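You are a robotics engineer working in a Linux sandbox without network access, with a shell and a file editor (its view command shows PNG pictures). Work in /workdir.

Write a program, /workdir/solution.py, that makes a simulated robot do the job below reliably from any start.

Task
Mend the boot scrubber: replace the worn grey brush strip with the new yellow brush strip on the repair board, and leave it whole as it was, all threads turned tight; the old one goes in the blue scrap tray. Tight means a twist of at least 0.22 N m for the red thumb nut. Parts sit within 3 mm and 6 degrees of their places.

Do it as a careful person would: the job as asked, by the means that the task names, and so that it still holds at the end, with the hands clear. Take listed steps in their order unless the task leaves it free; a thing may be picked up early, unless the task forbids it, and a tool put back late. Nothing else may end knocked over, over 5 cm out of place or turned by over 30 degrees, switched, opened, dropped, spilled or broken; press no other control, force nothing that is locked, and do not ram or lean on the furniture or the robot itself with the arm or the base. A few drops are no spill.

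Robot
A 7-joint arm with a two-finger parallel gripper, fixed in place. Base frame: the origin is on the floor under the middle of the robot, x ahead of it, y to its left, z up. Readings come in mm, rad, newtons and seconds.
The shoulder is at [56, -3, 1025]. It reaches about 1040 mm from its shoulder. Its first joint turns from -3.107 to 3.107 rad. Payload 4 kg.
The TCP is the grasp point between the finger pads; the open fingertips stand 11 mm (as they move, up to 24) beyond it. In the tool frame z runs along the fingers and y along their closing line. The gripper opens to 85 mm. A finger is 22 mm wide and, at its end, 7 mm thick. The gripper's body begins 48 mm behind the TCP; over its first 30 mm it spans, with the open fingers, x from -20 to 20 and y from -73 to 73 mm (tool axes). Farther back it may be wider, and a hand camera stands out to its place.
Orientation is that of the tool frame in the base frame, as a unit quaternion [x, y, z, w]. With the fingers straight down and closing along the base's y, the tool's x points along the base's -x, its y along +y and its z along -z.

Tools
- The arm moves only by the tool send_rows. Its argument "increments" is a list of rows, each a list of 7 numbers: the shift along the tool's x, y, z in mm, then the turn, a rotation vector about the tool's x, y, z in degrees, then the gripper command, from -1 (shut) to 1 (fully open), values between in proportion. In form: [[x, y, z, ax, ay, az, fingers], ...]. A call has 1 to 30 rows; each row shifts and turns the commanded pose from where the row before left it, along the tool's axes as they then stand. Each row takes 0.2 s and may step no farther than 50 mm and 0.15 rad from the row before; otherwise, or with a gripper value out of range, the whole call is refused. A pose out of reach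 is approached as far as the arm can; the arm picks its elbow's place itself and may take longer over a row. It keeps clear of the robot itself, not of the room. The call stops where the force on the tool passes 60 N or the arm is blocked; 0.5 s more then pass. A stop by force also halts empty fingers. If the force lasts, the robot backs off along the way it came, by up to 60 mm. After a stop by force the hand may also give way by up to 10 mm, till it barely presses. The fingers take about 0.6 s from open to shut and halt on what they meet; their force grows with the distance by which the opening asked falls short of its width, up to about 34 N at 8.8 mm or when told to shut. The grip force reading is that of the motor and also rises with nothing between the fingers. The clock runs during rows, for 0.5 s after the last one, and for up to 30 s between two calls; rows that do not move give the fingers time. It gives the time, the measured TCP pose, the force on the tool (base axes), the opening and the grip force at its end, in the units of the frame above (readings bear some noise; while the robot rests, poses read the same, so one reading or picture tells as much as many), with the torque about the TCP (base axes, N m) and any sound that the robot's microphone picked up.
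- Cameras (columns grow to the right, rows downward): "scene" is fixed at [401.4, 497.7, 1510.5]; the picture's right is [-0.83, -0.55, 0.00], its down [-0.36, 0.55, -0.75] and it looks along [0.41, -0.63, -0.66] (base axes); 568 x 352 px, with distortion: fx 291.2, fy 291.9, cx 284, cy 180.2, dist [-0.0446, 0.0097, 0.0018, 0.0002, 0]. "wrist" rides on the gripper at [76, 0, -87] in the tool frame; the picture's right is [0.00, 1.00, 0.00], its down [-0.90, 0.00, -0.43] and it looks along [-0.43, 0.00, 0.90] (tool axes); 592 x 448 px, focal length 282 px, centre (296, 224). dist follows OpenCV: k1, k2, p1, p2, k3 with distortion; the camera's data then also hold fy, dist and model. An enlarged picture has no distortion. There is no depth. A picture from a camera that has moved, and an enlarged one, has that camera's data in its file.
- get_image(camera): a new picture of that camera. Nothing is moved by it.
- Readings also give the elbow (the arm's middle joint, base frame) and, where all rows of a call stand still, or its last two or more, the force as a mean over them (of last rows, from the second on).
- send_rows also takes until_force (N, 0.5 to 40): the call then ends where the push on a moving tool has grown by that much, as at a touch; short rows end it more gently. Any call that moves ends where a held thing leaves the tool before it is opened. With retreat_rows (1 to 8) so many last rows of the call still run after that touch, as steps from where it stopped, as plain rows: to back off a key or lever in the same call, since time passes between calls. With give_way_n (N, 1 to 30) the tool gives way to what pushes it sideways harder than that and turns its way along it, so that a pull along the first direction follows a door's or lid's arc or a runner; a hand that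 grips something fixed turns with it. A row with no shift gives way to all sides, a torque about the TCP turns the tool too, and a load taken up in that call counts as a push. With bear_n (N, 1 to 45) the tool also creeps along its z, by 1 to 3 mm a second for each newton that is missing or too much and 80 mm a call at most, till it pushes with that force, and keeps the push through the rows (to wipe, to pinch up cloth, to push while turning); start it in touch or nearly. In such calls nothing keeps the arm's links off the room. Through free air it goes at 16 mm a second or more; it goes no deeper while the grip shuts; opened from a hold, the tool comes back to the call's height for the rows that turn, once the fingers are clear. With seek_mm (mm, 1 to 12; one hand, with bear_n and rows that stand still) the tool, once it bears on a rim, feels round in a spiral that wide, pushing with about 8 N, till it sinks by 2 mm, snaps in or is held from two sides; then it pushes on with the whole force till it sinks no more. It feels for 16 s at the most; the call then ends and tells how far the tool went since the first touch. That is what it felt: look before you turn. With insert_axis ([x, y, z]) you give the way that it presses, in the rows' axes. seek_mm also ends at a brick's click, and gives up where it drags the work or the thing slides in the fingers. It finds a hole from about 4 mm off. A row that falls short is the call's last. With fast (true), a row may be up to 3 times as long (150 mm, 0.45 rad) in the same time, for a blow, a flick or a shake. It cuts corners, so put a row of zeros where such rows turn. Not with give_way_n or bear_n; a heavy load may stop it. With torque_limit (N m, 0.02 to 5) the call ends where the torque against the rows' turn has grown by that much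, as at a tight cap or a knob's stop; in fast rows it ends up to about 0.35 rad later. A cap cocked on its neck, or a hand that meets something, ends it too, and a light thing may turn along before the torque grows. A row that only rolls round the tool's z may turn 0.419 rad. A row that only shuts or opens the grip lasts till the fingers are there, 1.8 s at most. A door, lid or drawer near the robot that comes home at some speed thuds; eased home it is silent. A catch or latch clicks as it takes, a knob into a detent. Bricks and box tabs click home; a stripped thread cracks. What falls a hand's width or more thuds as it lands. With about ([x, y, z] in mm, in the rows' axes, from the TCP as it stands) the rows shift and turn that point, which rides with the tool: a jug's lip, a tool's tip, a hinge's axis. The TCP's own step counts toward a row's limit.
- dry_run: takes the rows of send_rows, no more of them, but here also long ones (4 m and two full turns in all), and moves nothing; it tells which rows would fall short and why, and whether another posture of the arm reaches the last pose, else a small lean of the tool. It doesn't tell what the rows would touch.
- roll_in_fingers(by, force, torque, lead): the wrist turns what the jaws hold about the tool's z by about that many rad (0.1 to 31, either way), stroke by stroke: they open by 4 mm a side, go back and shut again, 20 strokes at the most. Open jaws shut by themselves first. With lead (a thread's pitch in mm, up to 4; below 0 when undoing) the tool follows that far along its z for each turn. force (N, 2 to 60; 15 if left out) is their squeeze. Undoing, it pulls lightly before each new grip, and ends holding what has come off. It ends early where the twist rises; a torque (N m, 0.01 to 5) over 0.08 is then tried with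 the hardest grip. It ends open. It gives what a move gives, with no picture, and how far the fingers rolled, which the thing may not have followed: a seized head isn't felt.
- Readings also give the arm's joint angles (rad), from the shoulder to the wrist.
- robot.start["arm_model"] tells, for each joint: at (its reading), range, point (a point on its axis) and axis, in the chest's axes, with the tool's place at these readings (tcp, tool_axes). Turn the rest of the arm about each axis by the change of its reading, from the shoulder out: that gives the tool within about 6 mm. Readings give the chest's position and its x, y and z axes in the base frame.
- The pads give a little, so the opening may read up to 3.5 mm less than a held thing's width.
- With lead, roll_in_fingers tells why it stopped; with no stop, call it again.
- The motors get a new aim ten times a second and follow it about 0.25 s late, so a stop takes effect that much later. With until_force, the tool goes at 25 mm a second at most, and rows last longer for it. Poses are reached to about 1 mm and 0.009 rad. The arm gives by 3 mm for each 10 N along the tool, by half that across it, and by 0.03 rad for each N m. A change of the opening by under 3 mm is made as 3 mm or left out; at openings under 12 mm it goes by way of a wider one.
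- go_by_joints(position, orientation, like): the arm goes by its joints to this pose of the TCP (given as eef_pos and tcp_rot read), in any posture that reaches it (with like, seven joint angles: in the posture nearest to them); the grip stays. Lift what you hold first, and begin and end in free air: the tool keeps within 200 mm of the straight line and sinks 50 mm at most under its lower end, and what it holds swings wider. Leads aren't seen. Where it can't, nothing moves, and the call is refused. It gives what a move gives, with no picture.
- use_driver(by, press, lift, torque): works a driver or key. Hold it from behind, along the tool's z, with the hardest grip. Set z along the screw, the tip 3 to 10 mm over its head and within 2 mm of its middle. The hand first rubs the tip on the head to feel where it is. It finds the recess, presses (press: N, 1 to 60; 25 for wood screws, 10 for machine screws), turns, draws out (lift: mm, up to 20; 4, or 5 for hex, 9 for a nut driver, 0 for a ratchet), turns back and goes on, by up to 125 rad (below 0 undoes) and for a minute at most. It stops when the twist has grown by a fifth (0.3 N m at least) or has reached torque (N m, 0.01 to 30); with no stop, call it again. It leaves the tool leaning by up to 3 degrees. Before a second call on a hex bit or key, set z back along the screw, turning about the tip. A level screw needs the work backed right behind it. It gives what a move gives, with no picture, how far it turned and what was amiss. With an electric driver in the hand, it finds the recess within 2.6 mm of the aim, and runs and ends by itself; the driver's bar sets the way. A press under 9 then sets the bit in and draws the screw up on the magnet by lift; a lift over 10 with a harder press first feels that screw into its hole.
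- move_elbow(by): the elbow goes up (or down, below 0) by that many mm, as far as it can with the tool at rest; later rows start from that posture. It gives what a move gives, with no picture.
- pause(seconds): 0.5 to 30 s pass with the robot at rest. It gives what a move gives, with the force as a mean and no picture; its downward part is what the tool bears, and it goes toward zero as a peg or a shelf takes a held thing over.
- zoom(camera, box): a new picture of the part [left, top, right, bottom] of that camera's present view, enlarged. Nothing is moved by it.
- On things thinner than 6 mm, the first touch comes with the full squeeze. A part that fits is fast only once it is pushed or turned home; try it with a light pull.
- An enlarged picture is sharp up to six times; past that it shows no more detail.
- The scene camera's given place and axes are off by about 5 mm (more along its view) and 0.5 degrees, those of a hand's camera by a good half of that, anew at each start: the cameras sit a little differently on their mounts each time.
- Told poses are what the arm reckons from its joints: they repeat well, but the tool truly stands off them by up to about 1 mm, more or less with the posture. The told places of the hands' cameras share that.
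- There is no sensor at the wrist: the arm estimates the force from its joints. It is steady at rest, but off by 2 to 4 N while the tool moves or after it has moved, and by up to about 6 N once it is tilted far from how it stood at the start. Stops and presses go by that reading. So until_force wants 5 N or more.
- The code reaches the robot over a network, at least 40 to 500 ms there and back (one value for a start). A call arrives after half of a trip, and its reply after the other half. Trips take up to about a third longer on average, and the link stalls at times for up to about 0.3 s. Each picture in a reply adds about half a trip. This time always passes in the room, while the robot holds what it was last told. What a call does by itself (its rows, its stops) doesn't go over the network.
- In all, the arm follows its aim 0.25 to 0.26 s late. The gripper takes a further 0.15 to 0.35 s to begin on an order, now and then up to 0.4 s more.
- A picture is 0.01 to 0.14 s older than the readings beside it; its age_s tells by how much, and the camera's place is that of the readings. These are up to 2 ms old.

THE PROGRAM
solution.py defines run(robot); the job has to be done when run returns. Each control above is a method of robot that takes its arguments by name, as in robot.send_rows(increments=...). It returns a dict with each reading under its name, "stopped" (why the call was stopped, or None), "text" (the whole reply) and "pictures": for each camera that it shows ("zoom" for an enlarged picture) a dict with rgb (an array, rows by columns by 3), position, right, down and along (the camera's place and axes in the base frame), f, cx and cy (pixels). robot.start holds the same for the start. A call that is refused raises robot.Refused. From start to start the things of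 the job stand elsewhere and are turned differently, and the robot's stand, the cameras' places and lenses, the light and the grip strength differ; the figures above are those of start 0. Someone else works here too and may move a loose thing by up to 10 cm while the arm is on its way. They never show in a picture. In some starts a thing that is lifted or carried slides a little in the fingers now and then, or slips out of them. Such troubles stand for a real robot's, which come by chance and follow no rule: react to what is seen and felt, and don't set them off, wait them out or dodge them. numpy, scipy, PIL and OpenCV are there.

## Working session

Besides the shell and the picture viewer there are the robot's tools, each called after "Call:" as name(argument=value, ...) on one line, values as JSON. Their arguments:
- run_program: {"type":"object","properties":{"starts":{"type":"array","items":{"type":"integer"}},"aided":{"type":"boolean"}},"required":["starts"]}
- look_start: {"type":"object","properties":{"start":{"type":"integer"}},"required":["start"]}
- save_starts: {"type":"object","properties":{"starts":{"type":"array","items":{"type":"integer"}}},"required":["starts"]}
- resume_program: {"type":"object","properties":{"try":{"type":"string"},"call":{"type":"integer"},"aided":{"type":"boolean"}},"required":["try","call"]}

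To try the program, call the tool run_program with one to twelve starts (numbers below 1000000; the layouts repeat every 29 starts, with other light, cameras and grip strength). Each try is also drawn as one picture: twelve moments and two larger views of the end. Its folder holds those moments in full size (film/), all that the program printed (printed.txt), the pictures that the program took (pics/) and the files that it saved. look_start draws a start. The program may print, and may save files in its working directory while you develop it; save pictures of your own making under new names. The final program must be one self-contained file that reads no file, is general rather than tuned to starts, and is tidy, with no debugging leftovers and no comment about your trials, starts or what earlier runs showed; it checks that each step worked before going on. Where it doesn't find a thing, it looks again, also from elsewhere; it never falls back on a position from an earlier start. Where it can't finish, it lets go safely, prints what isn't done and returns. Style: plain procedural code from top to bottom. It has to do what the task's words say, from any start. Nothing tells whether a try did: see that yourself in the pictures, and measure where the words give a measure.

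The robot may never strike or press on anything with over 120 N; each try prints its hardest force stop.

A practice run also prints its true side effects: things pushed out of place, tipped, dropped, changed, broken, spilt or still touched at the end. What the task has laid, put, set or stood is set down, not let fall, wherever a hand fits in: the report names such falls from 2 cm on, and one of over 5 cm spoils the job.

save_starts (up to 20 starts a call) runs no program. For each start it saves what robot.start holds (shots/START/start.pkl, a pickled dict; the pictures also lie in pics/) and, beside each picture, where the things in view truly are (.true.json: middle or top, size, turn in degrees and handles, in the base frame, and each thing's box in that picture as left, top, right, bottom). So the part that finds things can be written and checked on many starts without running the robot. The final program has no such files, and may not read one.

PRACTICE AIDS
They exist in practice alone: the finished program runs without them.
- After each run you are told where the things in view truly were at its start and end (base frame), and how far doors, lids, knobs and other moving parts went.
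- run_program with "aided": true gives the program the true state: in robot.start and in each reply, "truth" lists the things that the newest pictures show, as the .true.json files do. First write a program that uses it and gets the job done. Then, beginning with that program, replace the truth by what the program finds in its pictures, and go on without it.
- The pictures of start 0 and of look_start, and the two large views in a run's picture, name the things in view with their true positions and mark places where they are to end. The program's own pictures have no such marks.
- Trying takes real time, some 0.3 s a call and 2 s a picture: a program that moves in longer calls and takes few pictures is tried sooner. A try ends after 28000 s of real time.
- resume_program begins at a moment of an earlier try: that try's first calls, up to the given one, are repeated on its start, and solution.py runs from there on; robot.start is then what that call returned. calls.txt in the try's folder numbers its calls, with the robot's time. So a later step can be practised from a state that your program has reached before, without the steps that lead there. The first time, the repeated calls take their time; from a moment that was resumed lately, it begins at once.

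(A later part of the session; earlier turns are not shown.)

```bash
cd /workdir && sed -n 1,420p core.py
```

```text
"""Mend the boot scrubber: swap its worn brush strip for the new one.

Both thumb nuts and both side brushes come off and are set down on the board, the worn strip goes
into the scrap tray, the new one into its slot, and the side brushes and nuts go back on.

Lengths are in mm, angles in degrees, and poses are 4x4 matrices. A part's axes start in the middle
of its top face, x along its length and z up. The frame's axes start on the board under its middle,
with y running from stud to stud.
"""
from itertools import combinations, islice, product
from types import SimpleNamespace

import cv2
import numpy as np
from scipy.optimize import least_squares
from scipy.spatial.transform import Rotation

UP = np.array([0.0, 0.0, 1.0])

# The scrubber; heights are above the board.
STUD_Y = 95.0
SLOTS_X = (-81.0, -27.0, 27.0, 81.0)
LUG_TOP, STRIP_TOP, WALL_TOP, BRUSH_TOP, STUD_TOP, NUT_TOP = 13.0, 26.0, 42.0, 98.0, 107.0, 115.3
BOARD_HALF, TRAY_FLOOR = (190.0, 340.0), 4.0
THREAD_PITCH = 1.0
THREAD_LENGTH = 5.2     # how far a nut runs from the thread's start down to its seat
TWIST_LIMIT = 0.33      # N m: the 0.22 asked for, with a margin for the noise of the reading

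# The robot.
WRIST_BEHIND_TCP, WRIST_REACH = 310.0, 734.0
ELBOW_UP = [0, 0.6, 0, 1.2, 0, 1.3, 0]
LOOKOUTS = [(600, -80), (560, 200), (520, -340), (420, -80), (700, 0)]
LOOKOUT_HEIGHT = 1100.0
NUT_DROPS = (200.0, 480.0)  # how far below the camera the nuts may be at a lookout
TRAVEL_HEIGHT = 158.0   # of the TCP above the board: the fingertips clear the whole scrubber
HALF_STROKE = 120.0     # the wrist turns a nut this far to either side of its middle

# How far a fit may move a pose: along, then about, its x, y and z.
FLAT = np.array([20, 20, 0, 0, 0, 20])
LYING = np.array([20, 20, 2, 0, 0, 20])
LOOSE = np.array([20, 20, 20, 0, 10, 20])
PINCHED = np.array([20, 20, 20, 0, 10, 0.5])
ROUND = np.array([20, 20, 40, 10, 10, 0])


# ---------------------------------------------------------------- geometry

def pose_at(position, yaw=0.0):
    pose = np.eye(4)
    pose[:3, :3] = Rotation.from_euler("z", yaw, degrees=True).as_matrix()
    pose[:3, 3] = position
    return pose


def moved(pose, change):
    """The pose shifted along and then turned about its own axes."""
    step = pose_at(change[:3])
    step[:3, :3] = Rotation.from_rotvec(np.array(change[3:], float), degrees=True).as_matrix()
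    return pose @ step


def raised(pose, height):
    return pose_at(height * UP) @ pose


def apply(pose, points):
    return np.asarray(points, float) @ pose[:3, :3].T + pose[:3, 3]


def wrap(angle):
    return (angle + 180) % 360 - 180


def yaw_of(pose):
    return np.degrees(np.arctan2(pose[1, 0], pose[0, 0]))


def tilt_of(pose):
    return np.degrees(np.arccos(min(abs(pose[2, 2]), 1.0)))


def level(pose):
    return pose_at(pose[:3, 3], yaw_of(pose))


def apart(first, second, length=0.0):
    """The largest distance between two poses, over a bar of this length along their x."""
    ends = [(-length / 2, 0, 0), (length / 2, 0, 0)]
    return np.linalg.norm(apply(first, ends) - apply(second, ends), axis=1).max()


def hand_over(pose, lean=0.0, roll=0.0):
    """A tool pose that points down at this one, its camera towards +x and leaning back."""
    return moved(moved(moved(pose, (0, 0, 0, roll, 0, 0)), (0, 0, 0, 0, -lean, 0)), (0, 0, 0, 180, 0, 0))


def hand_points(opening):
    """Points on the underside of the fingers, knuckles, body and camera, in the tool's axes."""
    inner = opening / 2
    fingers = [((-11, 11), (inner, inner + 8 + 0.32 * rise), 23 - rise) for rise in range(0, 40, 6)]
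    body = [((-20, 20), (inner, inner + 34), -30), ((-20, 20), (0, inner + 34), -48), ((-46, 82), (0, 14), -68)]
    return np.array([(x, side * y, z) for xs, ys, z in fingers + body for side in (-1, 1)
                     for x in np.linspace(*xs, 2 + int(np.ptp(xs) / 7))
                     for y in np.linspace(*ys, 2 + int(np.ptp(ys) / 7))])


def room_for(points, things):
    """Each point's distance from the nearest of the things, taken as solid down to the board."""
    room = np.full(points.shape[:-1], np.inf)
    for thing in things:
        x, y, z = np.moveaxis(apply(np.linalg.inv(thing.pose), points), -1, 0)
        for xs, ys, zs in thing.boxes:
            beyond = np.stack([np.maximum(xs[0] - x, x - xs[1]), np.maximum(ys[0] - y, y - ys[1]), z - zs[1]])
            distance = np.linalg.norm(np.maximum(beyond, 0), axis=0) + np.minimum(beyond.max(axis=0), 0)
            room = np.minimum(room, distance)
    return room


# ---------------------------------------------------------------- models of the things
# boxes: the room that a thing takes up, as ranges of x, y and z.
# stencil: patches of its top view, as (colour, weight, range of x, range of y).
# edges: runs of outline, as (shade that falls outwards, points, outward directions, one-sided).

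def straight_edge(shade, start, end, outward, count, one_sided=True):
    return shade, np.linspace(start, end, count), np.tile(np.array(outward, float), (count, 1)), one_sided


def circle(radius, count):
    angles = 2 * np.pi * np.arange(count) / count
    return radius * np.column_stack([np.cos(angles), np.sin(angles), 0 * angles])


def dark_spot_edges(radius):
    return [("r", radius * arc, -arc, False) for arc in np.split(circle(1.0, 48), 6)]


def slab_edges(shade, half_x, half_y):
    ends = [((side * half_x, 4 - half_y, 0), (side * half_x, half_y - 4, 0), (side, 0, 0), 12) for side in (-1, 1)]
    sides = [((6 - half_x, side * half_y, 0), (half_x - 6, side * half_y, 0), (0, side, 0), 45) for side in (-1, 1)]
    return [straight_edge(shade, *run) for run in ends + sides]


def mirrored(colour, weight, xs, ys):
    """A patch and its twin across the middle."""
    return [(colour, weight, xs, ys), (colour, weight, (-xs[1], -xs[0]), (-ys[1], -ys[0]))]


def new_nut(name, seat, rest):
    return SimpleNamespace(
        name=name, kind="nut", seat=seat, rest=rest, pose=None, length=0, width=34, height=17,
        boxes=[((-17, 17), (-17, 17), (-17, 0))],
        stencil=[("dark", 2, (-2.2, 2.2), (-2.2, 2.2)), ("dark", -1, (-7, 7), (-7, 7)), ("red", 2, (-11, 11), (-11, 11))]
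        + mirrored("red", -0.3, (-8, 8), (23, 27)),
        edges=dark_spot_edges(3.345), yaws=[0], rise=9, opening=46, lean=0)


def new_side_brush(name, seat, rest):
    return SimpleNamespace(
        name=name, kind="brush", seat=seat, rest=rest, pose=None, length=200, width=30, height=72,
        boxes=[((-100, 100), (-15, 15), (-72, 0)), ((-92, 92), (15, 37), (-68, -17))],
        stencil=[("wood", 3, (-97, 97), (-12, 12)), ("dark", 2, (-80, 80), (18, 24)), ("dark", 0.5, (-2, 2), (-2, 2)),
                 ("wood", -0.5, (-97, 97), (-24, -18))] + mirrored("wood", -1, (104, 114), (-12, 12)),
        edges=slab_edges("tan", 100, 15), yaws=range(0, 360, 4), rise=9, opening=44, lean=15)


def strip_stencil(yellow):
    return ([("yellow", 1.5 if yellow else -1.5, (-68, 68), (-9, 9)), ("wood", -1, (-68, 68), (-9, 9))]
            + mirrored("wood", 1.5, (84, 107), (-15, 15)) + mirrored("wood", -0.7, (114, 122), (-15, 15))
            + mirrored("wood", -0.7, (-105, 105), (22, 28)))


def new_strip(name, seat):
    return SimpleNamespace(
        name=name, kind="strip", seat=seat, rest=pose_at((-45, -290, 0)), pose=None, length=220, width=36, height=18,
        boxes=[((-110, 110), (-18, 18), (-18, 0)), ((-76, 76), (-15, 15), (0, 21))],
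        stencil=strip_stencil(yellow=True),
        edges=slab_edges("tan", 110, 18), yaws=range(0, 180, 4), rise=12, opening=42, lean=20)


def new_tray():
    return SimpleNamespace(
        name="scrap tray", kind="tray", seat=None, pose=None, length=270, width=85, height=30,
        boxes=[((-135, 135), (-42.5, 42.5), (-30, 0))],
        stencil=mirrored("blue", 1, (-132, 132), (28, 40)) + mirrored("blue", 1, (120, 132), (-40, 40))
        + mirrored("blue", -1, (-132, 132), (46, 56)) + mirrored("blue", -1, (139, 149), (-40, 40)),
        edges=slab_edges("b-r", 135, 42.5), yaws=range(0, 180, 3))


def new_frame(pose):
    walls = [straight_edge("g-r", (-104, side * y, WALL_TOP), (104, side * y, WALL_TOP), (0, side * out, 0), 30, out > 0)
             for side in (-1, 1) for y, out in ((115, 1), (111, -1))]
    stencil = [patch for x in SLOTS_X for patch in
               mirrored("wood", 1, (x - 15, x + 15), (84, 107)) + mirrored("wood", -0.5, (x + 21, x + 33), (84, 107))
               + [("wood", -0.5, (x - 9, x + 9), (-68, 68))]] + mirrored("wood", -2, (-100, 100), (114, 124))
    return SimpleNamespace(
        name="scrubber frame", kind="frame", pose=pose, edges=walls, stencil=stencil,
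        boxes=[((-108, 108), (-115, 115), (0, WALL_TOP))]
        + [((-4, 4), (y - 4, y + 4), (0, STUD_TOP)) for y in (-STUD_Y, STUD_Y)])


# ---------------------------------------------------------------- pictures

def ramp(values, low, high):
    return np.clip((values - low) / (high - low), 0, 1)


def camera_pose(picture):
    pose = pose_at(picture["position"])
    pose[:3, :3] = Rotation.from_matrix(np.column_stack([picture[k] for k in ("right", "down", "along")])).as_matrix()
    return pose


def white_of(rgb):
    """The colour of the bright, nearly grey part of a picture."""
    pixels = rgb.reshape(-1, 3).astype(float)
    total = pixels.sum(axis=1)
    bright = pixels[total >= np.median(total)]
    tint = np.ptp(bright, axis=1) / np.maximum(bright.sum(axis=1), 1)
    return np.maximum(np.median(bright[tint <= np.percentile(tint, 70)], axis=0), 1)


def make_view(job, picture):
    """A picture as colour layers (0 to 1) for searching and shades in linear light for edges."""
    r, g, b = cv2.split((picture["rgb"] / job.white).astype(np.float32))
    total = r + g + b + 0.15
    warmth, redness = (r - b) / total, (r - g) / total
    layers = {
        "wood": ramp(warmth, 0.07, 0.12) * ramp(warmth, 0.32, 0.26) * ramp(redness, 0.2, 0.15) * ramp(total, 1.1, 1.6),
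        "red": ramp(np.minimum(redness, (r - 2 * g + b) / total), 0.07, 0.12),
        "blue": ramp(warmth, -0.1, -0.2),
        "yellow": ramp((g - b) / total, 0.11, 0.16),
        "dark": ramp(total, 1.2, 0.85),
        "board": ramp(np.abs(warmth) + np.abs(redness), 0.09, 0.05) * ramp(total, 1.6, 2.0),
    }
    r, g, b = r ** 2.2, g ** 2.2, b ** 2.2
    layers.update({"r": r, "tan": np.clip((r - b) / 2, 0, np.maximum(g - b, 0)), "b-r": b - r, "g-r": 2 * (g - r)})

    centre = np.array([picture["cx"], picture["cy"]]) - 0.5
    across, down = np.meshgrid((np.arange(r.shape[1]) - centre[0]) / picture["f"],
                               (np.arange(r.shape[0]) - centre[1]) / picture["f"])
    beside = np.abs(across) - 0.0037 * job.reply["opening"] - 0.018
    hand = (beside > 0) & (down > 0.1 + 0.55 * np.maximum(beside - 0.16, 0)) | (down > 0.66)
    layers["seen"] = (~hand).astype(np.float32)
    told = camera_pose(picture)
    return SimpleNamespace(told=told, camera=moved(told, job.mount), f=picture["f"], centre=centre, layers=layers)


def look(job, target=None, radius=0.0):
    """The hand camera's whole view, or an enlargement round a point."""
    height, width = job.wrist["rgb"].shape[:2]
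    box = [0, 0, width, height]
    if target is not None:
        x, y, depth = apply(np.linalg.inv(moved(tool_pose(job) @ job.camera_in_tool, job.mount)), target)
        scale = job.wrist["f"] / max(depth, 50)
        half = np.array([width / height, 1]) * np.clip(radius * scale, 38, height / 2)
        middle = np.clip([job.wrist["cx"] + x * scale, job.wrist["cy"] + y * scale], half, [width, height] - half)
        box = [int(round(v)) for v in (*(middle - half), *(middle + half))]
    return make_view(job, job.robot.zoom(camera="wrist", box=box)["pictures"]["zoom"])


def project(view, points):
    local = (points - view.camera[:3, 3]) @ view.camera[:3, :3]
    return local[..., :2] / np.maximum(local[..., 2:], 1.0) * view.f + view.centre


def ray_through(view, pixel):
    """The line of sight through a pixel, scaled to fall by 1 mm."""
    ray = view.camera[:3, :3] @ np.append((pixel - view.centre) / view.f, 1.0)
    return ray / abs(ray[2])


def sample(view, layer, pixels):
    return cv2.remap(view.layers[layer], pixels.astype(np.float32), None, cv2.INTER_LINEAR)


def hide(view, things):
    """Marks what lies behind these things as unseen."""
    for thing in things:
        for box in thing.boxes:
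            corners = apply(thing.pose, list(product(*[(low - 2, high + 2) for low, high in box])))
            hull = cv2.convexHull(np.clip(project(view, corners), -9999, 9999).astype(np.int32))
            cv2.fillConvexPoly(view.layers["seen"], hull, 0.0)
    return view


def plan_grid(centre, radius, cell):
    steps = np.arange(-round(radius / cell), round(radius / cell) + 1) * cell
    x, y = np.meshgrid(steps, steps, indexing="ij")
    return np.dstack([x, y, 0 * x]) + centre


def search(view, stencil, centre, radius, yaws, cell, taken=()):
    """The level pose near the centre at which the stencil matches best, and its score (up to 1)."""
    size = max(np.hypot(np.abs(xs).max(), np.abs(ys).max()) for _, _, xs, ys in stencil)
    size, radius = cell * np.ceil(size / cell), cell * np.ceil(radius / cell)
    pixels = project(view, plan_grid(centre, radius + size, cell))
    plans = {colour: (2 * sample(view, colour, pixels) - 1) * sample(view, "seen", pixels)
             for colour in {patch[0] for patch in stencil}}
    spots = plan_grid(centre, radius, cell)
    barred = sum(2.0 * (np.linalg.norm(spots[..., :2] - place[:2], axis=-1) < 25) for place in taken)
    best = (pose_at(centre), -1.0)
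    for yaw in yaws:
        x, y, _ = np.moveaxis(plan_grid(0, size, cell) @ pose_at(0, yaw)[:3, :3], -1, 0)
        kernels = {colour: np.zeros(x.shape, np.float32) for colour in plans}
        for colour, weight, xs, ys in stencil:
            patch = (x >= xs[0]) & (x <= xs[1]) & (y >= ys[0]) & (y <= ys[1])
            kernels[colour] += weight * patch / patch.sum()
        scores = sum(cv2.matchTemplate(plans[colour], kernels[colour], cv2.TM_CCORR) for colour in plans)
        scores = scores / sum(abs(patch[1]) for patch in stencil) - barred
        top = np.unravel_index(np.argmax(scores), scores.shape)
        if scores[top] > best[1]:
            best = (pose_at(spots[top], yaw), float(scores[top]))
    return best


def steepest_line(fall):
    """The column in each row that lies on the straight line of most fall, nearer ones preferred."""
    rows, columns = np.arange(len(fall)), np.arange(fall.shape[1])
    lines = np.linspace(*np.meshgrid(columns, columns), len(fall)).reshape(len(fall), -1).round().astype(int)
    votes = np.sqrt(np.maximum(fall, 0)) * (1 - 0.2 * np.abs(columns / columns.mean() - 1))
    line = lines[:, np.argmax(votes[rows[:, None], lines].sum(axis=0))]
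    return np.argmax(fall * (np.abs(columns - line[:, None]) <= 3), axis=1)


def trace_edges(view, edges, pose, reach):
    """Looks across each visible run of an outline for the fall of its shade.

    A row holds the model's point (3), the pixel found (2), the mm that a pixel's step means
    across the edge (2), whether the fall was sharp, and the point's share of its run.
    """
    rows = [np.zeros((0, 9))]
    for shade, points, outward, one_sided in edges:
        world, ways = apply(pose, points), outward @ pose[:3, :3].T
        pixels = project(view, world)
        along = project(view, world + np.cross(pose[:3, 2], ways)) - pixels
        normal = along[:, ::-1] * [1, -1] / np.maximum(np.linalg.norm(along, axis=1, keepdims=True), 1e-6)
        scale = np.sum((project(view, world + ways) - pixels) * normal, axis=1)
        normal, scale = normal * np.sign(scale)[:, None], np.maximum(np.abs(scale), 1e-3)
        visible = sample(view, "seen", np.stack([pixels, pixels + 4 * normal], axis=1)).min(axis=1) > 0.9
        if one_sided:
            visible &= np.sum((view.camera[:3, 3] - world) * ways, axis=1) < 1.0
        if visible.sum() < 3:
            continue
        span = np.ceil(min(reach * np.median(scale), 60)) + 4
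        offsets = np.arange(-span, span + 0.1, 0.5)
        across = pixels[:, None] + offsets[:, None] * normal[:, None]
        profile = np.mean([sample(view, shade, across + shift * along[:, None]) for shift in (-0.4, 0, 0.4)], axis=0)
        profile = cv2.GaussianBlur(profile, (9, 1), 1.6)
        fall = (profile[:, :-6] - profile[:, 6:]) * visible[:, None]
        peak = steepest_line(fall[:, 1:-1]) + 1
        before, at, after = (fall[np.arange(len(peak)), peak + k] for k in (-1, 0, 1))
        place = offsets[peak + 3] + 0.25 * (before - after) / np.minimum(before - 2 * at + after, -1e-6)
        sharp = (at > 0.008 + 0.2 * np.abs(profile[np.arange(len(peak)), peak])) & (at >= before) & (at >= after)
        rows.append(np.column_stack([points, pixels + place[:, None] * normal, normal / scale[:, None], sharp,
                                     np.full(len(points), 1 / len(points))])[visible])
    return np.vstack(rows)


def fit_edges(view, edges, guess, reach, freedom):
    """The pose near the guess that lays the outline on the picture, and the share that agrees."""
    change = np.zeros(6)
    pixel = np.linalg.norm(guess[:3, 3] - view.camera[:3, 3]) / view.f
    for width in (reach, reach / 2, min(reach / 2, 0.8)):
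        traced = trace_edges(view, edges, moved(guess, change * freedom), width)
        found = traced[traced[:, 7] > 0]
        spread = max(width / 4, 0.6 * pixel)

        def misses(trial):
            pixels = project(view, apply(moved(guess, trial * freedom), found[:, :3]))
            return np.sum((pixels - found[:, 3:5]) * found[:, 5:7], axis=1)

        change = least_squares(lambda trial: np.append(spread * np.arctan(misses(trial) / spread), 0.2 * trial),
                               change).x
    agree = np.abs(misses(change)) < max(min(reach / 5, 0.7), 1.2 * pixel)
    return moved(guess, change * freedom), found[agree, 8].sum() / max(traced[:, 8].sum(), 1.5)


# ---------------------------------------------------------------- moving the arm

def tool_pose(job):
    pose = pose_at(job.reply["eef_pos"])
    pose[:3, :3] = Rotation.from_quat(job.reply["tcp_rot"]).as_matrix()
    return pose


def heading(job, tool):
    """How far the wrist is rolled from its middle at this tool pose."""
    away = tool[:2, 3] - job.shoulder[:2]
    return wrap(yaw_of(tool) - np.degrees(np.arctan2(away[1], away[0])))


def can_reach(job, tool):
    return np.linalg.norm(apply(tool, -WRIST_BEHIND_TCP * UP) - job.shoulder) <= WRIST_REACH


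def within_reach(job, tool):
    """The tool pose, leant back just enough for the wrist to get there."""
    tool = tool.copy()
    sideways = np.cross(tool[:3, 3] - job.shoulder, UP)
    lean = Rotation.from_rotvec(0.25 * sideways / np.linalg.norm(sideways), degrees=True).as_matrix()
    for _ in range(120):
        if can_reach(job, tool):
            break
        tool[:3, :3] = lean @ tool[:3, :3]
    return tool


def send(job, steps, **options):
    """Sends rows and tells whether they were stopped. Raises LookupError if the load is lost."""
    rows = [[*map(float, step), job.fingers] for step in steps]
    for first in range(0, len(rows), 30):
        job.reply = job.robot.send_rows(increments=rows[first:first + 30], **options)
        if job.held:
            job.held.pose = tool_pose(job) @ job.in_hand
            if job.reply["opening"] < job.held.width - 6:
                part, job.held = job.held, None
                raise LookupError(f"the {part.name} slipped out of the fingers")
        if job.reply["stopped"]:
            return True
    return False
```

```bash
cd /workdir && sed -n 420,800p core.py
```

```text
    return False


def go(job, goal, step=35.0, **options):
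    """Moves the tool straight to the goal, rolling the way that the wrist allows."""
    start, goal = tool_pose(job), within_reach(job, goal)
    turn = start[:3, :3].T @ goal[:3, :3]
    twist = np.degrees(np.arctan2(turn[1, 0] - turn[0, 1], turn[0, 0] + turn[1, 1]))
    swing = Rotation.from_matrix(turn @ pose_at(0, -twist)[:3, :3]).as_rotvec(degrees=True)
    twist += 360 * round((heading(job, start) - heading(job, goal) - twist) / 360)
    shift = start[:3, :3].T @ (goal[:3, 3] - start[:3, 3])
    count = 1 + int(max(np.linalg.norm(shift) / step, np.hypot(np.linalg.norm(swing), twist) / 7.5))
    path = [moved(np.eye(4), [*shift * t, *swing * t]) @ pose_at(0, twist * t) for t in np.linspace(0, 1, count + 1)]
    hops = [np.linalg.inv(a) @ b for a, b in zip(path, path[1:])]
    steps = [[*hop[:3, 3], *Rotation.from_matrix(hop[:3, :3]).as_rotvec(degrees=True)] for hop in hops]
    return send(job, steps + [np.zeros(6)], **options)


def settle(job, goal, tolerance=0.6):
    """Takes out most of the little by which the joints have missed a goal."""
    for _ in range(3):
        miss = np.linalg.inv(tool_pose(job)) @ within_reach(job, goal)
        turn = Rotation.from_matrix(miss[:3, :3]).as_rotvec(degrees=True)
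        if np.hypot(*miss[:2, 3]) < tolerance and abs(miss[2, 3]) < 1.2 and np.abs(turn).max() < 0.6 * tolerance:
            return
        send(job, [np.append(0.6 * miss[:3, 3], 0.5 * turn), np.zeros(6)])


def lower(job, goal, force=8.0):
    """Feels its way down to the goal and returns how far above it the tool has stopped."""
    for _ in range(5):
        before = job.reply["eef_pos"][2]
        if not go(job, goal, step=5.0, until_force=force) or before - job.reply["eef_pos"][2] < 1:
            break
    return job.reply["eef_pos"][2] - goal[2, 3]


def feel_in(job):
    """Bears lightly on the rim that the held part has met and feels round for the hole."""
    send(job, [np.zeros(6)] * 2, bear_n=7, seek_mm=4, insert_axis=(-tool_pose(job)[2, :3]).tolist())


def travel_height(job):
    """The TCP's height at which the hand and its load pass over everything on the board."""
    hang = 0 if job.held is None else job.held.rise + job.held.height + STUD_TOP + 17
    return job.frame.pose[2, 3] + max(TRAVEL_HEIGHT, hang)


def rise(job):
    tool = tool_pose(job)
    if tool[2, 3] < travel_height(job) - 3:
        go(job, raised(tool, travel_height(job) - tool[2, 3]), step=12.0 if job.held else 25.0)


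def travel(job, goal):
    """Goes up and over to the goal, or to the travel height above it."""
    rise(job)
    if go(job, raised(goal, max(travel_height(job) - goal[2, 3], 0)), step=30.0):
        raise RuntimeError(f"the arm was stopped on its way: {job.reply['stopped']}")


def set_fingers(job, opening):
    job.fingers = float(np.clip(opening / 42.5 - 1, -1, 1))
    send(job, [np.zeros(6)])


def roll(job, angle, lead=0.0, step=23.0, **options):
    """Rolls the tool, clockwise from above, following a thread of this lead."""
    count = 1 + int(abs(angle) / step)
    return send(job, [[0, 0, lead * angle / 360 / count, 0, 0, angle / count]] * count, **options)


# ---------------------------------------------------------------- finding things

def others(job, part):
    return [job.frame] + [other for other in job.parts if other is not part and other.pose is not None]


def seat_of(job, part):
    return job.frame.pose @ part.seat


def on_seat(job, part):
    """Whether the part is at, or straight above, its place in the scrubber."""
    return part.seat is not None and np.linalg.norm((part.pose - seat_of(job, part))[:2, 3]) < 5


def turned_like(part, pose, reference):
    """Of the two ways round that a strip or the tray can be read, the one nearer the reference."""
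    flip = part.kind != "brush" and abs(wrap(yaw_of(pose) - yaw_of(reference))) > 90
    return pose @ pose_at(0, 180) if flip else pose


def measure(job, part, guess, freedom=LOOSE):
    """The part's exact pose if it is within a few mm of the guess, else None."""
    if part.kind == "nut":
        view = look(job, guess[:3, 3], 20)
        pose, score = search(view, part.stencil, guess[:3, 3], 12, [0], 0.5)
        pose, share = fit_edges(view, part.edges, pose, 1.5, ROUND)
        return pose if score > 0.25 and share > 0.8 else None
    view = hide(look(job), [job.held] if job.held not in (None, part) else [])
    pose, share = fit_edges(view, part.edges, guess, 5.0, LYING if part.kind == "tray" else freedom)
    return pose if share > 0.7 else None


def spot(job, part, view, centre, radius):
    """Searches a view for the part, on the board or at its seat's height; None if it isn't there."""
    taken = [other.pose[:3, 3] for other in others(job, part) if other.kind == part.kind]
    heights = [part.height] + ([] if part.seat is None else [part.seat[2, 3]])
    cell = 1.0 if part.kind == "nut" else 2.0
    matches = [search(view, part.stencil, np.append(centre[:2], job.frame.pose[2, 3] + height), radius, part.yaws,
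                      cell, taken) for height in heights]
    pose, score = max(matches, key=lambda match: match[1])
    if score < 0.35:
        return None
    if part.kind == "nut":
        return measure(job, part, pose)
    pose, share = fit_edges(view, part.edges, pose, 5.0, LYING)
    return pose if share > 0.55 else None


def viewpoints(job, near):
    """Tool poses that look down on a place, first from close by and then from farther round."""
    for back, aside, height in ((50, 0, 200), (70, 0, 270), (70, 110, 270), (70, -110, 270), (170, 0, 270)):
        place = pose_at(np.append(near[:2], job.frame.pose[2, 3] + height), yaw_of(job.frame.pose))
        yield hand_over(place @ pose_at((-back, aside, 0)), lean=20)


def find(job, part):
    """Looks for the part round the place where it was last seen, then all over the board."""
    places = [apply(job.frame.pose, (-25, y, 0)) for y in (210, -210)]
    tries = [(tool, place) for tools in zip(*[viewpoints(job, place) for place in places])
             for tool, place in zip(tools, places)]
    if part.pose is not None:
        tries = [(tool, part.pose[:3, 3]) for tool in viewpoints(job, part.pose[:3, 3])] + tries[2:6]
    for tool, place in tries:
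        travel(job, tool)
        pose = spot(job, part, hide(look(job), [job.held] if job.held else []), place, 200)
        if pose is not None:
            part.pose = turned_like(part, pose, job.frame.pose)
            return
    raise RuntimeError(f"the {part.name} can't be found")


def shift_frame(job, pose):
    """Takes a new pose of the frame, which carries along whatever sits in it."""
    for part in job.parts:
        if part.pose is not None and part is not job.held and on_seat(job, part):
            part.pose = pose @ np.linalg.inv(job.frame.pose) @ part.pose
    job.frame.pose = pose


def measure_frame(job):
    """Fits the open frame's walls and strips in a new picture; tells whether they were there."""
    covers = [part for part in job.parts if part is job.held or part.kind == "brush"]
    edges = job.frame.edges + [(shade, apply(strip.seat, points), outward @ strip.seat[:3, :3].T, one_sided)
                               for strip in job.strips if strip is not job.held and on_seat(job, strip)
                               for shade, points, outward, one_sided in strip.edges]
    pose, share = fit_edges(hide(look(job), covers), edges, job.frame.pose, 3.0, FLAT)
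    if share > 0.6:
        shift_frame(job, pose)
    return share > 0.6


def find_frame(job):
    """Finds the frame again, by a side brush that sits on it or else by its strips."""
    mounted = [part for part in job.brushes if part is not job.held and on_seat(job, part)]
    if mounted:
        brush = mounted[0]
        riders = [(part, np.linalg.inv(job.frame.pose) @ part.pose) for part in job.parts
                  if part is not job.held and part.pose is not None and on_seat(job, part)]
        find(job, brush)
        job.frame.pose = pose_at(np.append(apply(brush.pose, np.linalg.inv(brush.seat)[:3, 3])[:2], job.frame.pose[2, 3]),
                                 yaw_of(brush.pose) - yaw_of(brush.seat))
        for part, place in riders:
            part.pose = job.frame.pose @ place
        return
    for tool in viewpoints(job, job.frame.pose[:3, 3]):
        travel(job, tool)
        view = hide(look(job), [job.held] if job.held else [])
        pose, score = search(view, job.frame.stencil, apply(job.frame.pose, STRIP_TOP * UP), 140,
                             yaw_of(job.frame.pose) + np.arange(-45, 46, 1.5), 2.0)
        if score > 0.3:
            shift_frame(job, raised(pose, -STRIP_TOP))
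            if measure_frame(job):
                return
    raise RuntimeError("the scrubber's frame can't be found")


def nut_pair(view):
    """The tops of two round red things of a nut's size that stand a stud spacing apart."""
    _, _, stats, centres = cv2.connectedComponentsWithStats((view.layers["red"] > 0.9).astype(np.uint8))
    blobs = [(ray_through(view, centre), 2 * np.sqrt(area / np.pi)) for (_, _, w, h, area), centre in zip(stats, centres)
             if area > 60 and area > 0.6 * w * h and max(w, h) < 1.5 * min(w, h)]
    best, least = None, 0.25
    for (first, first_size), (second, second_size) in combinations(blobs, 2):
        drop = 2 * STUD_Y / np.linalg.norm(first - second)
        sizes = [size / view.f * drop * (ray @ view.camera[:3, 2]) for ray, size in ((first, first_size), (second, second_size))]
        misfit = np.abs(np.array(sizes) / 35 - 1).max()
        if misfit < least and NUT_DROPS[0] < drop < NUT_DROPS[1]:
            best, least = [view.camera[:3, 3] + drop * ray for ray in (first, second)], misfit
    return best


def frame_from_nuts(job, tops):
    """The frame's pose, with its x pointing away from the robot."""
    middle, span = np.mean(tops, axis=0), tops[1] - tops[0]
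    pose = pose_at(middle - NUT_TOP * UP, np.degrees(np.arctan2(span[1], span[0])) - 90)
    return pose if abs(heading(job, pose)) <= 90 else pose @ pose_at(0, 180)


def lay_out(job, pose):
    """Sets up the model of the whole scrubber at this pose of its frame."""
    job.frame = new_frame(pose)
    job.nuts = [new_nut("right thumb nut", pose_at((0, -STUD_Y, NUT_TOP)), pose_at((-30, -145, 0))),
                new_nut("left thumb nut", pose_at((0, STUD_Y, NUT_TOP)), pose_at((-142, STUD_Y, 0)))]
    job.brushes = [new_side_brush("right side brush", pose_at((0, -STUD_Y, BRUSH_TOP)), pose_at((-40, -210, 0))),
                   new_side_brush("left side brush", pose_at((0, STUD_Y, BRUSH_TOP), 180), pose_at((-165, -45, 0), -90))]
    job.strips = [new_strip("strip", pose_at((x, 0, STRIP_TOP), 90)) for x in SLOTS_X]
    job.parts = job.nuts + job.brushes + job.strips
    for part in job.parts:
        part.pose = seat_of(job, part)


def sight_scrubber(job, x, y):
    """Looks from high over a place for two thumb nuts on two side brushes."""
    tool = hand_over(pose_at((x, y, LOOKOUT_HEIGHT)), lean=20)
    job.reply = job.robot.go_by_joints(position=tool[:3, 3].tolist(), like=ELBOW_UP,
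                                       orientation=Rotation.from_matrix(tool[:3, :3]).as_quat().tolist())
    job.white = white_of(job.robot.get_image(camera="wrist")["pictures"]["wrist"]["rgb"])
    view = look(job)
    tops = nut_pair(view)
    if tops is None:
        return False
    lay_out(job, frame_from_nuts(job, tops))
    return all(search(view, brush.stencil, brush.pose[:3, 3], 8, [yaw_of(brush.pose)], 2.0)[1] > 0.2
               for brush in job.brushes)


def calibrate(job):
    """Finds how the hand camera truly sits, from views of both nuts' holes from near and far."""
    sightings = []
    for index, nut in enumerate(job.nuts):
        inward = -np.sign(nut.seat[1, 3])
        for back, aside, height, turn, lean in ((50, 130, 170, 0, 20), (50, 0, 170, 0, 20), (0, 0, 60, 0, 22),
                                                (0, 0, 35, 80, 0), (0, 0, 35, -80, 0), (25, 0, 40, 0, 0)):
            place = pose_at(nut.pose[:3, 3], yaw_of(job.frame.pose) + turn)
            travel(job, hand_over(place @ pose_at((-back, inward * aside, height)), lean))
            pose = measure(job, nut, level(nut.pose))
            if pose is None:
                return False
            camera = tool_pose(job) @ job.camera_in_tool
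            sightings.append((index, camera, apply(np.linalg.inv(moved(camera, job.mount)), pose[:3, 3])))
            nut.pose = level(pose)

    def misses(unknown):
        tops = np.column_stack([unknown[6:10].reshape(2, 2), [unknown[10]] * 2])
        rows = [unknown[:6] / [3, 3, 3, 0.3, 0.3, 0.3], [(np.linalg.norm(tops[0] - tops[1]) - 2 * STUD_Y) / 0.3]]
        for index, camera, seen in sightings:
            miss = apply(np.linalg.inv(moved(camera, unknown[:6])), tops[index]) - seen
            distance = np.linalg.norm(seen)
            depth = miss @ seen / distance
            rows += [(miss - depth * seen / distance) / (0.1 + distance / 2000), [depth / (distance / 170) ** 2]]
        return np.concatenate(rows)

    first, second = (nut.pose[:3, 3] for nut in job.nuts)
    fit = least_squares(misses, np.concatenate([job.mount, first[:2], second[:2], first[2:]]))
    if np.abs(fit.fun).max() > 6:
        return False
    job.mount = fit.x[:6]
    lay_out(job, frame_from_nuts(job, np.column_stack([fit.x[6:10].reshape(2, 2), [fit.x[10]] * 2])))
    return True


def find_board(job):
    """Finds the outline of the board that the scrubber stands on."""
    x, y = BOARD_HALF
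    stencil = [patch for weight, inset in ((1, 24), (-1, -4)) for patch in
               mirrored("board", weight, (-x, x), (y - inset, y - inset + 20))
               + mirrored("board", weight, (x - inset, x - inset + 20), (-y, y))]
    for back, height in ((110, 270), (150, 330), (60, 330)):
        travel(job, hand_over(job.frame.pose @ pose_at((-back, 0, height)), lean=20))
        job.board, score = search(look(job), stencil, job.frame.pose[:3, 3], 200,
                                  yaw_of(job.frame.pose) + np.arange(-90, 90, 2), 4.0)
        if score > 0.3:
            return
    raise RuntimeError("the repair board can't be made out")


def take_stock(job):
    """Finds the scrubber, its board, the scrap tray and the new strip."""
    set_fingers(job, 85)
    if not any(sight_scrubber(job, x, y) and calibrate(job) for x, y in LOOKOUTS):
        job.frame = None
        raise RuntimeError("the scrubber can't be found")
    find_board(job)
    job.tray, job.spare = new_tray(), new_strip("new strip", None)
    job.parts += [job.tray, job.spare]
    find(job, job.tray)
    find(job, job.spare)


def pick_out_worn_strip(job):
    """Tells the grey strip from the yellow ones in the open frame."""
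    for tool in viewpoints(job, job.frame.pose[:3, 3]):
        travel(job, tool)
        if not measure_frame(job):
            find_frame(job)
            continue
        view = look(job)
        tufts = [apply(job.frame.pose, plan_grid((x, 0, STRIP_TOP + 14), 6, 1.0) * [1, 8, 1]) for x in SLOTS_X]
        yellow = np.array([sample(view, "yellow", project(view, points)).mean() for points in tufts])
        if np.sort(yellow)[0] < 0.5 * np.sort(yellow)[1]:
            break
    else:
        raise RuntimeError("the worn strip can't be told from the others")
    job.worn = job.strips[np.argmin(yellow)]
    job.worn.name, job.worn.stencil = "worn strip", strip_stencil(yellow=False)
    job.spare.seat = job.worn.seat
    job.strips.append(job.spare)


# ---------------------------------------------------------------- picking up and setting down

def hand_room(job, part, tool):
    return room_for(apply(tool, hand_points(part.opening)), others(job, part)).min()


def choose_grasp(job, part):
    """The hand's pose in the part's axes: the plainest one that keeps clear of the neighbours."""
    if part.kind == "nut":
        ways = [(turn, lean, 0, 0) for turn in range(0, 360, 15) for lean in (0, -20, 20)]
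    else:
        ways = [(turn, part.lean, tip, -np.sign(tip) * 1.5) for turn in (0, 180) for tip in (0, -6, 6, -12, 12)]
    best, top_score = None, -np.inf
    for turn, lean, tip, aside in ways:
        grasp = hand_over(pose_at(part.rise * UP, turn) @ pose_at((0, aside, 0)), lean, tip)
        tool = level(part.pose) @ grasp
        twist = abs(heading(job, tool))
        score = (min(hand_room(job, part, tool), 8 if part.kind == "nut" else 2)
                 - 0.004 * twist - 20 * (twist > 150) - 0.15 * abs(tip) - 0.35 * abs(lean - part.lean))
        if score > top_score:
            best, top_score = grasp, score
    return best


def reach_for(job, part):
    """Brings the open fingers round the part, looking again at each stage of the way down."""
    rise(job)
    set_fingers(job, part.opening)
    for attempt in range(8):
        if attempt > 0:
            was_seated = on_seat(job, part)
            find(job, part)
            if was_seated and abs(part.pose[2, 3] - seat_of(job, part)[2, 3]) < 4 and not on_seat(job, part):
                find_frame(job)
        travel(job, level(part.pose) @ choose_grasp(job, part))
        pose = measure(job, part, level(part.pose))
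        if pose is None:
            continue
        part.pose = pose
        grasp = choose_grasp(job, part)
        travel(job, level(part.pose) @ grasp)
        above = 22 + max(zs[1] for _, _, zs in part.boxes)
        for height in (above, 0):
            if lower(job, raised(level(part.pose) @ grasp, height)) > 3:
                break
            pose = measure(job, part, level(part.pose))
            if pose is None or apart(pose, part.pose, part.length) > 4:
                break
            part.pose = pose
            if height:
                settle(job, raised(level(pose) @ grasp, height), 0.8)
        else:
            return
    raise RuntimeError(f"the fingers can't get round the {part.name}")


def grip(job, part):
    set_fingers(job, 0)
    if abs(job.reply["opening"] - part.width + 0.5) > 3.5:
```

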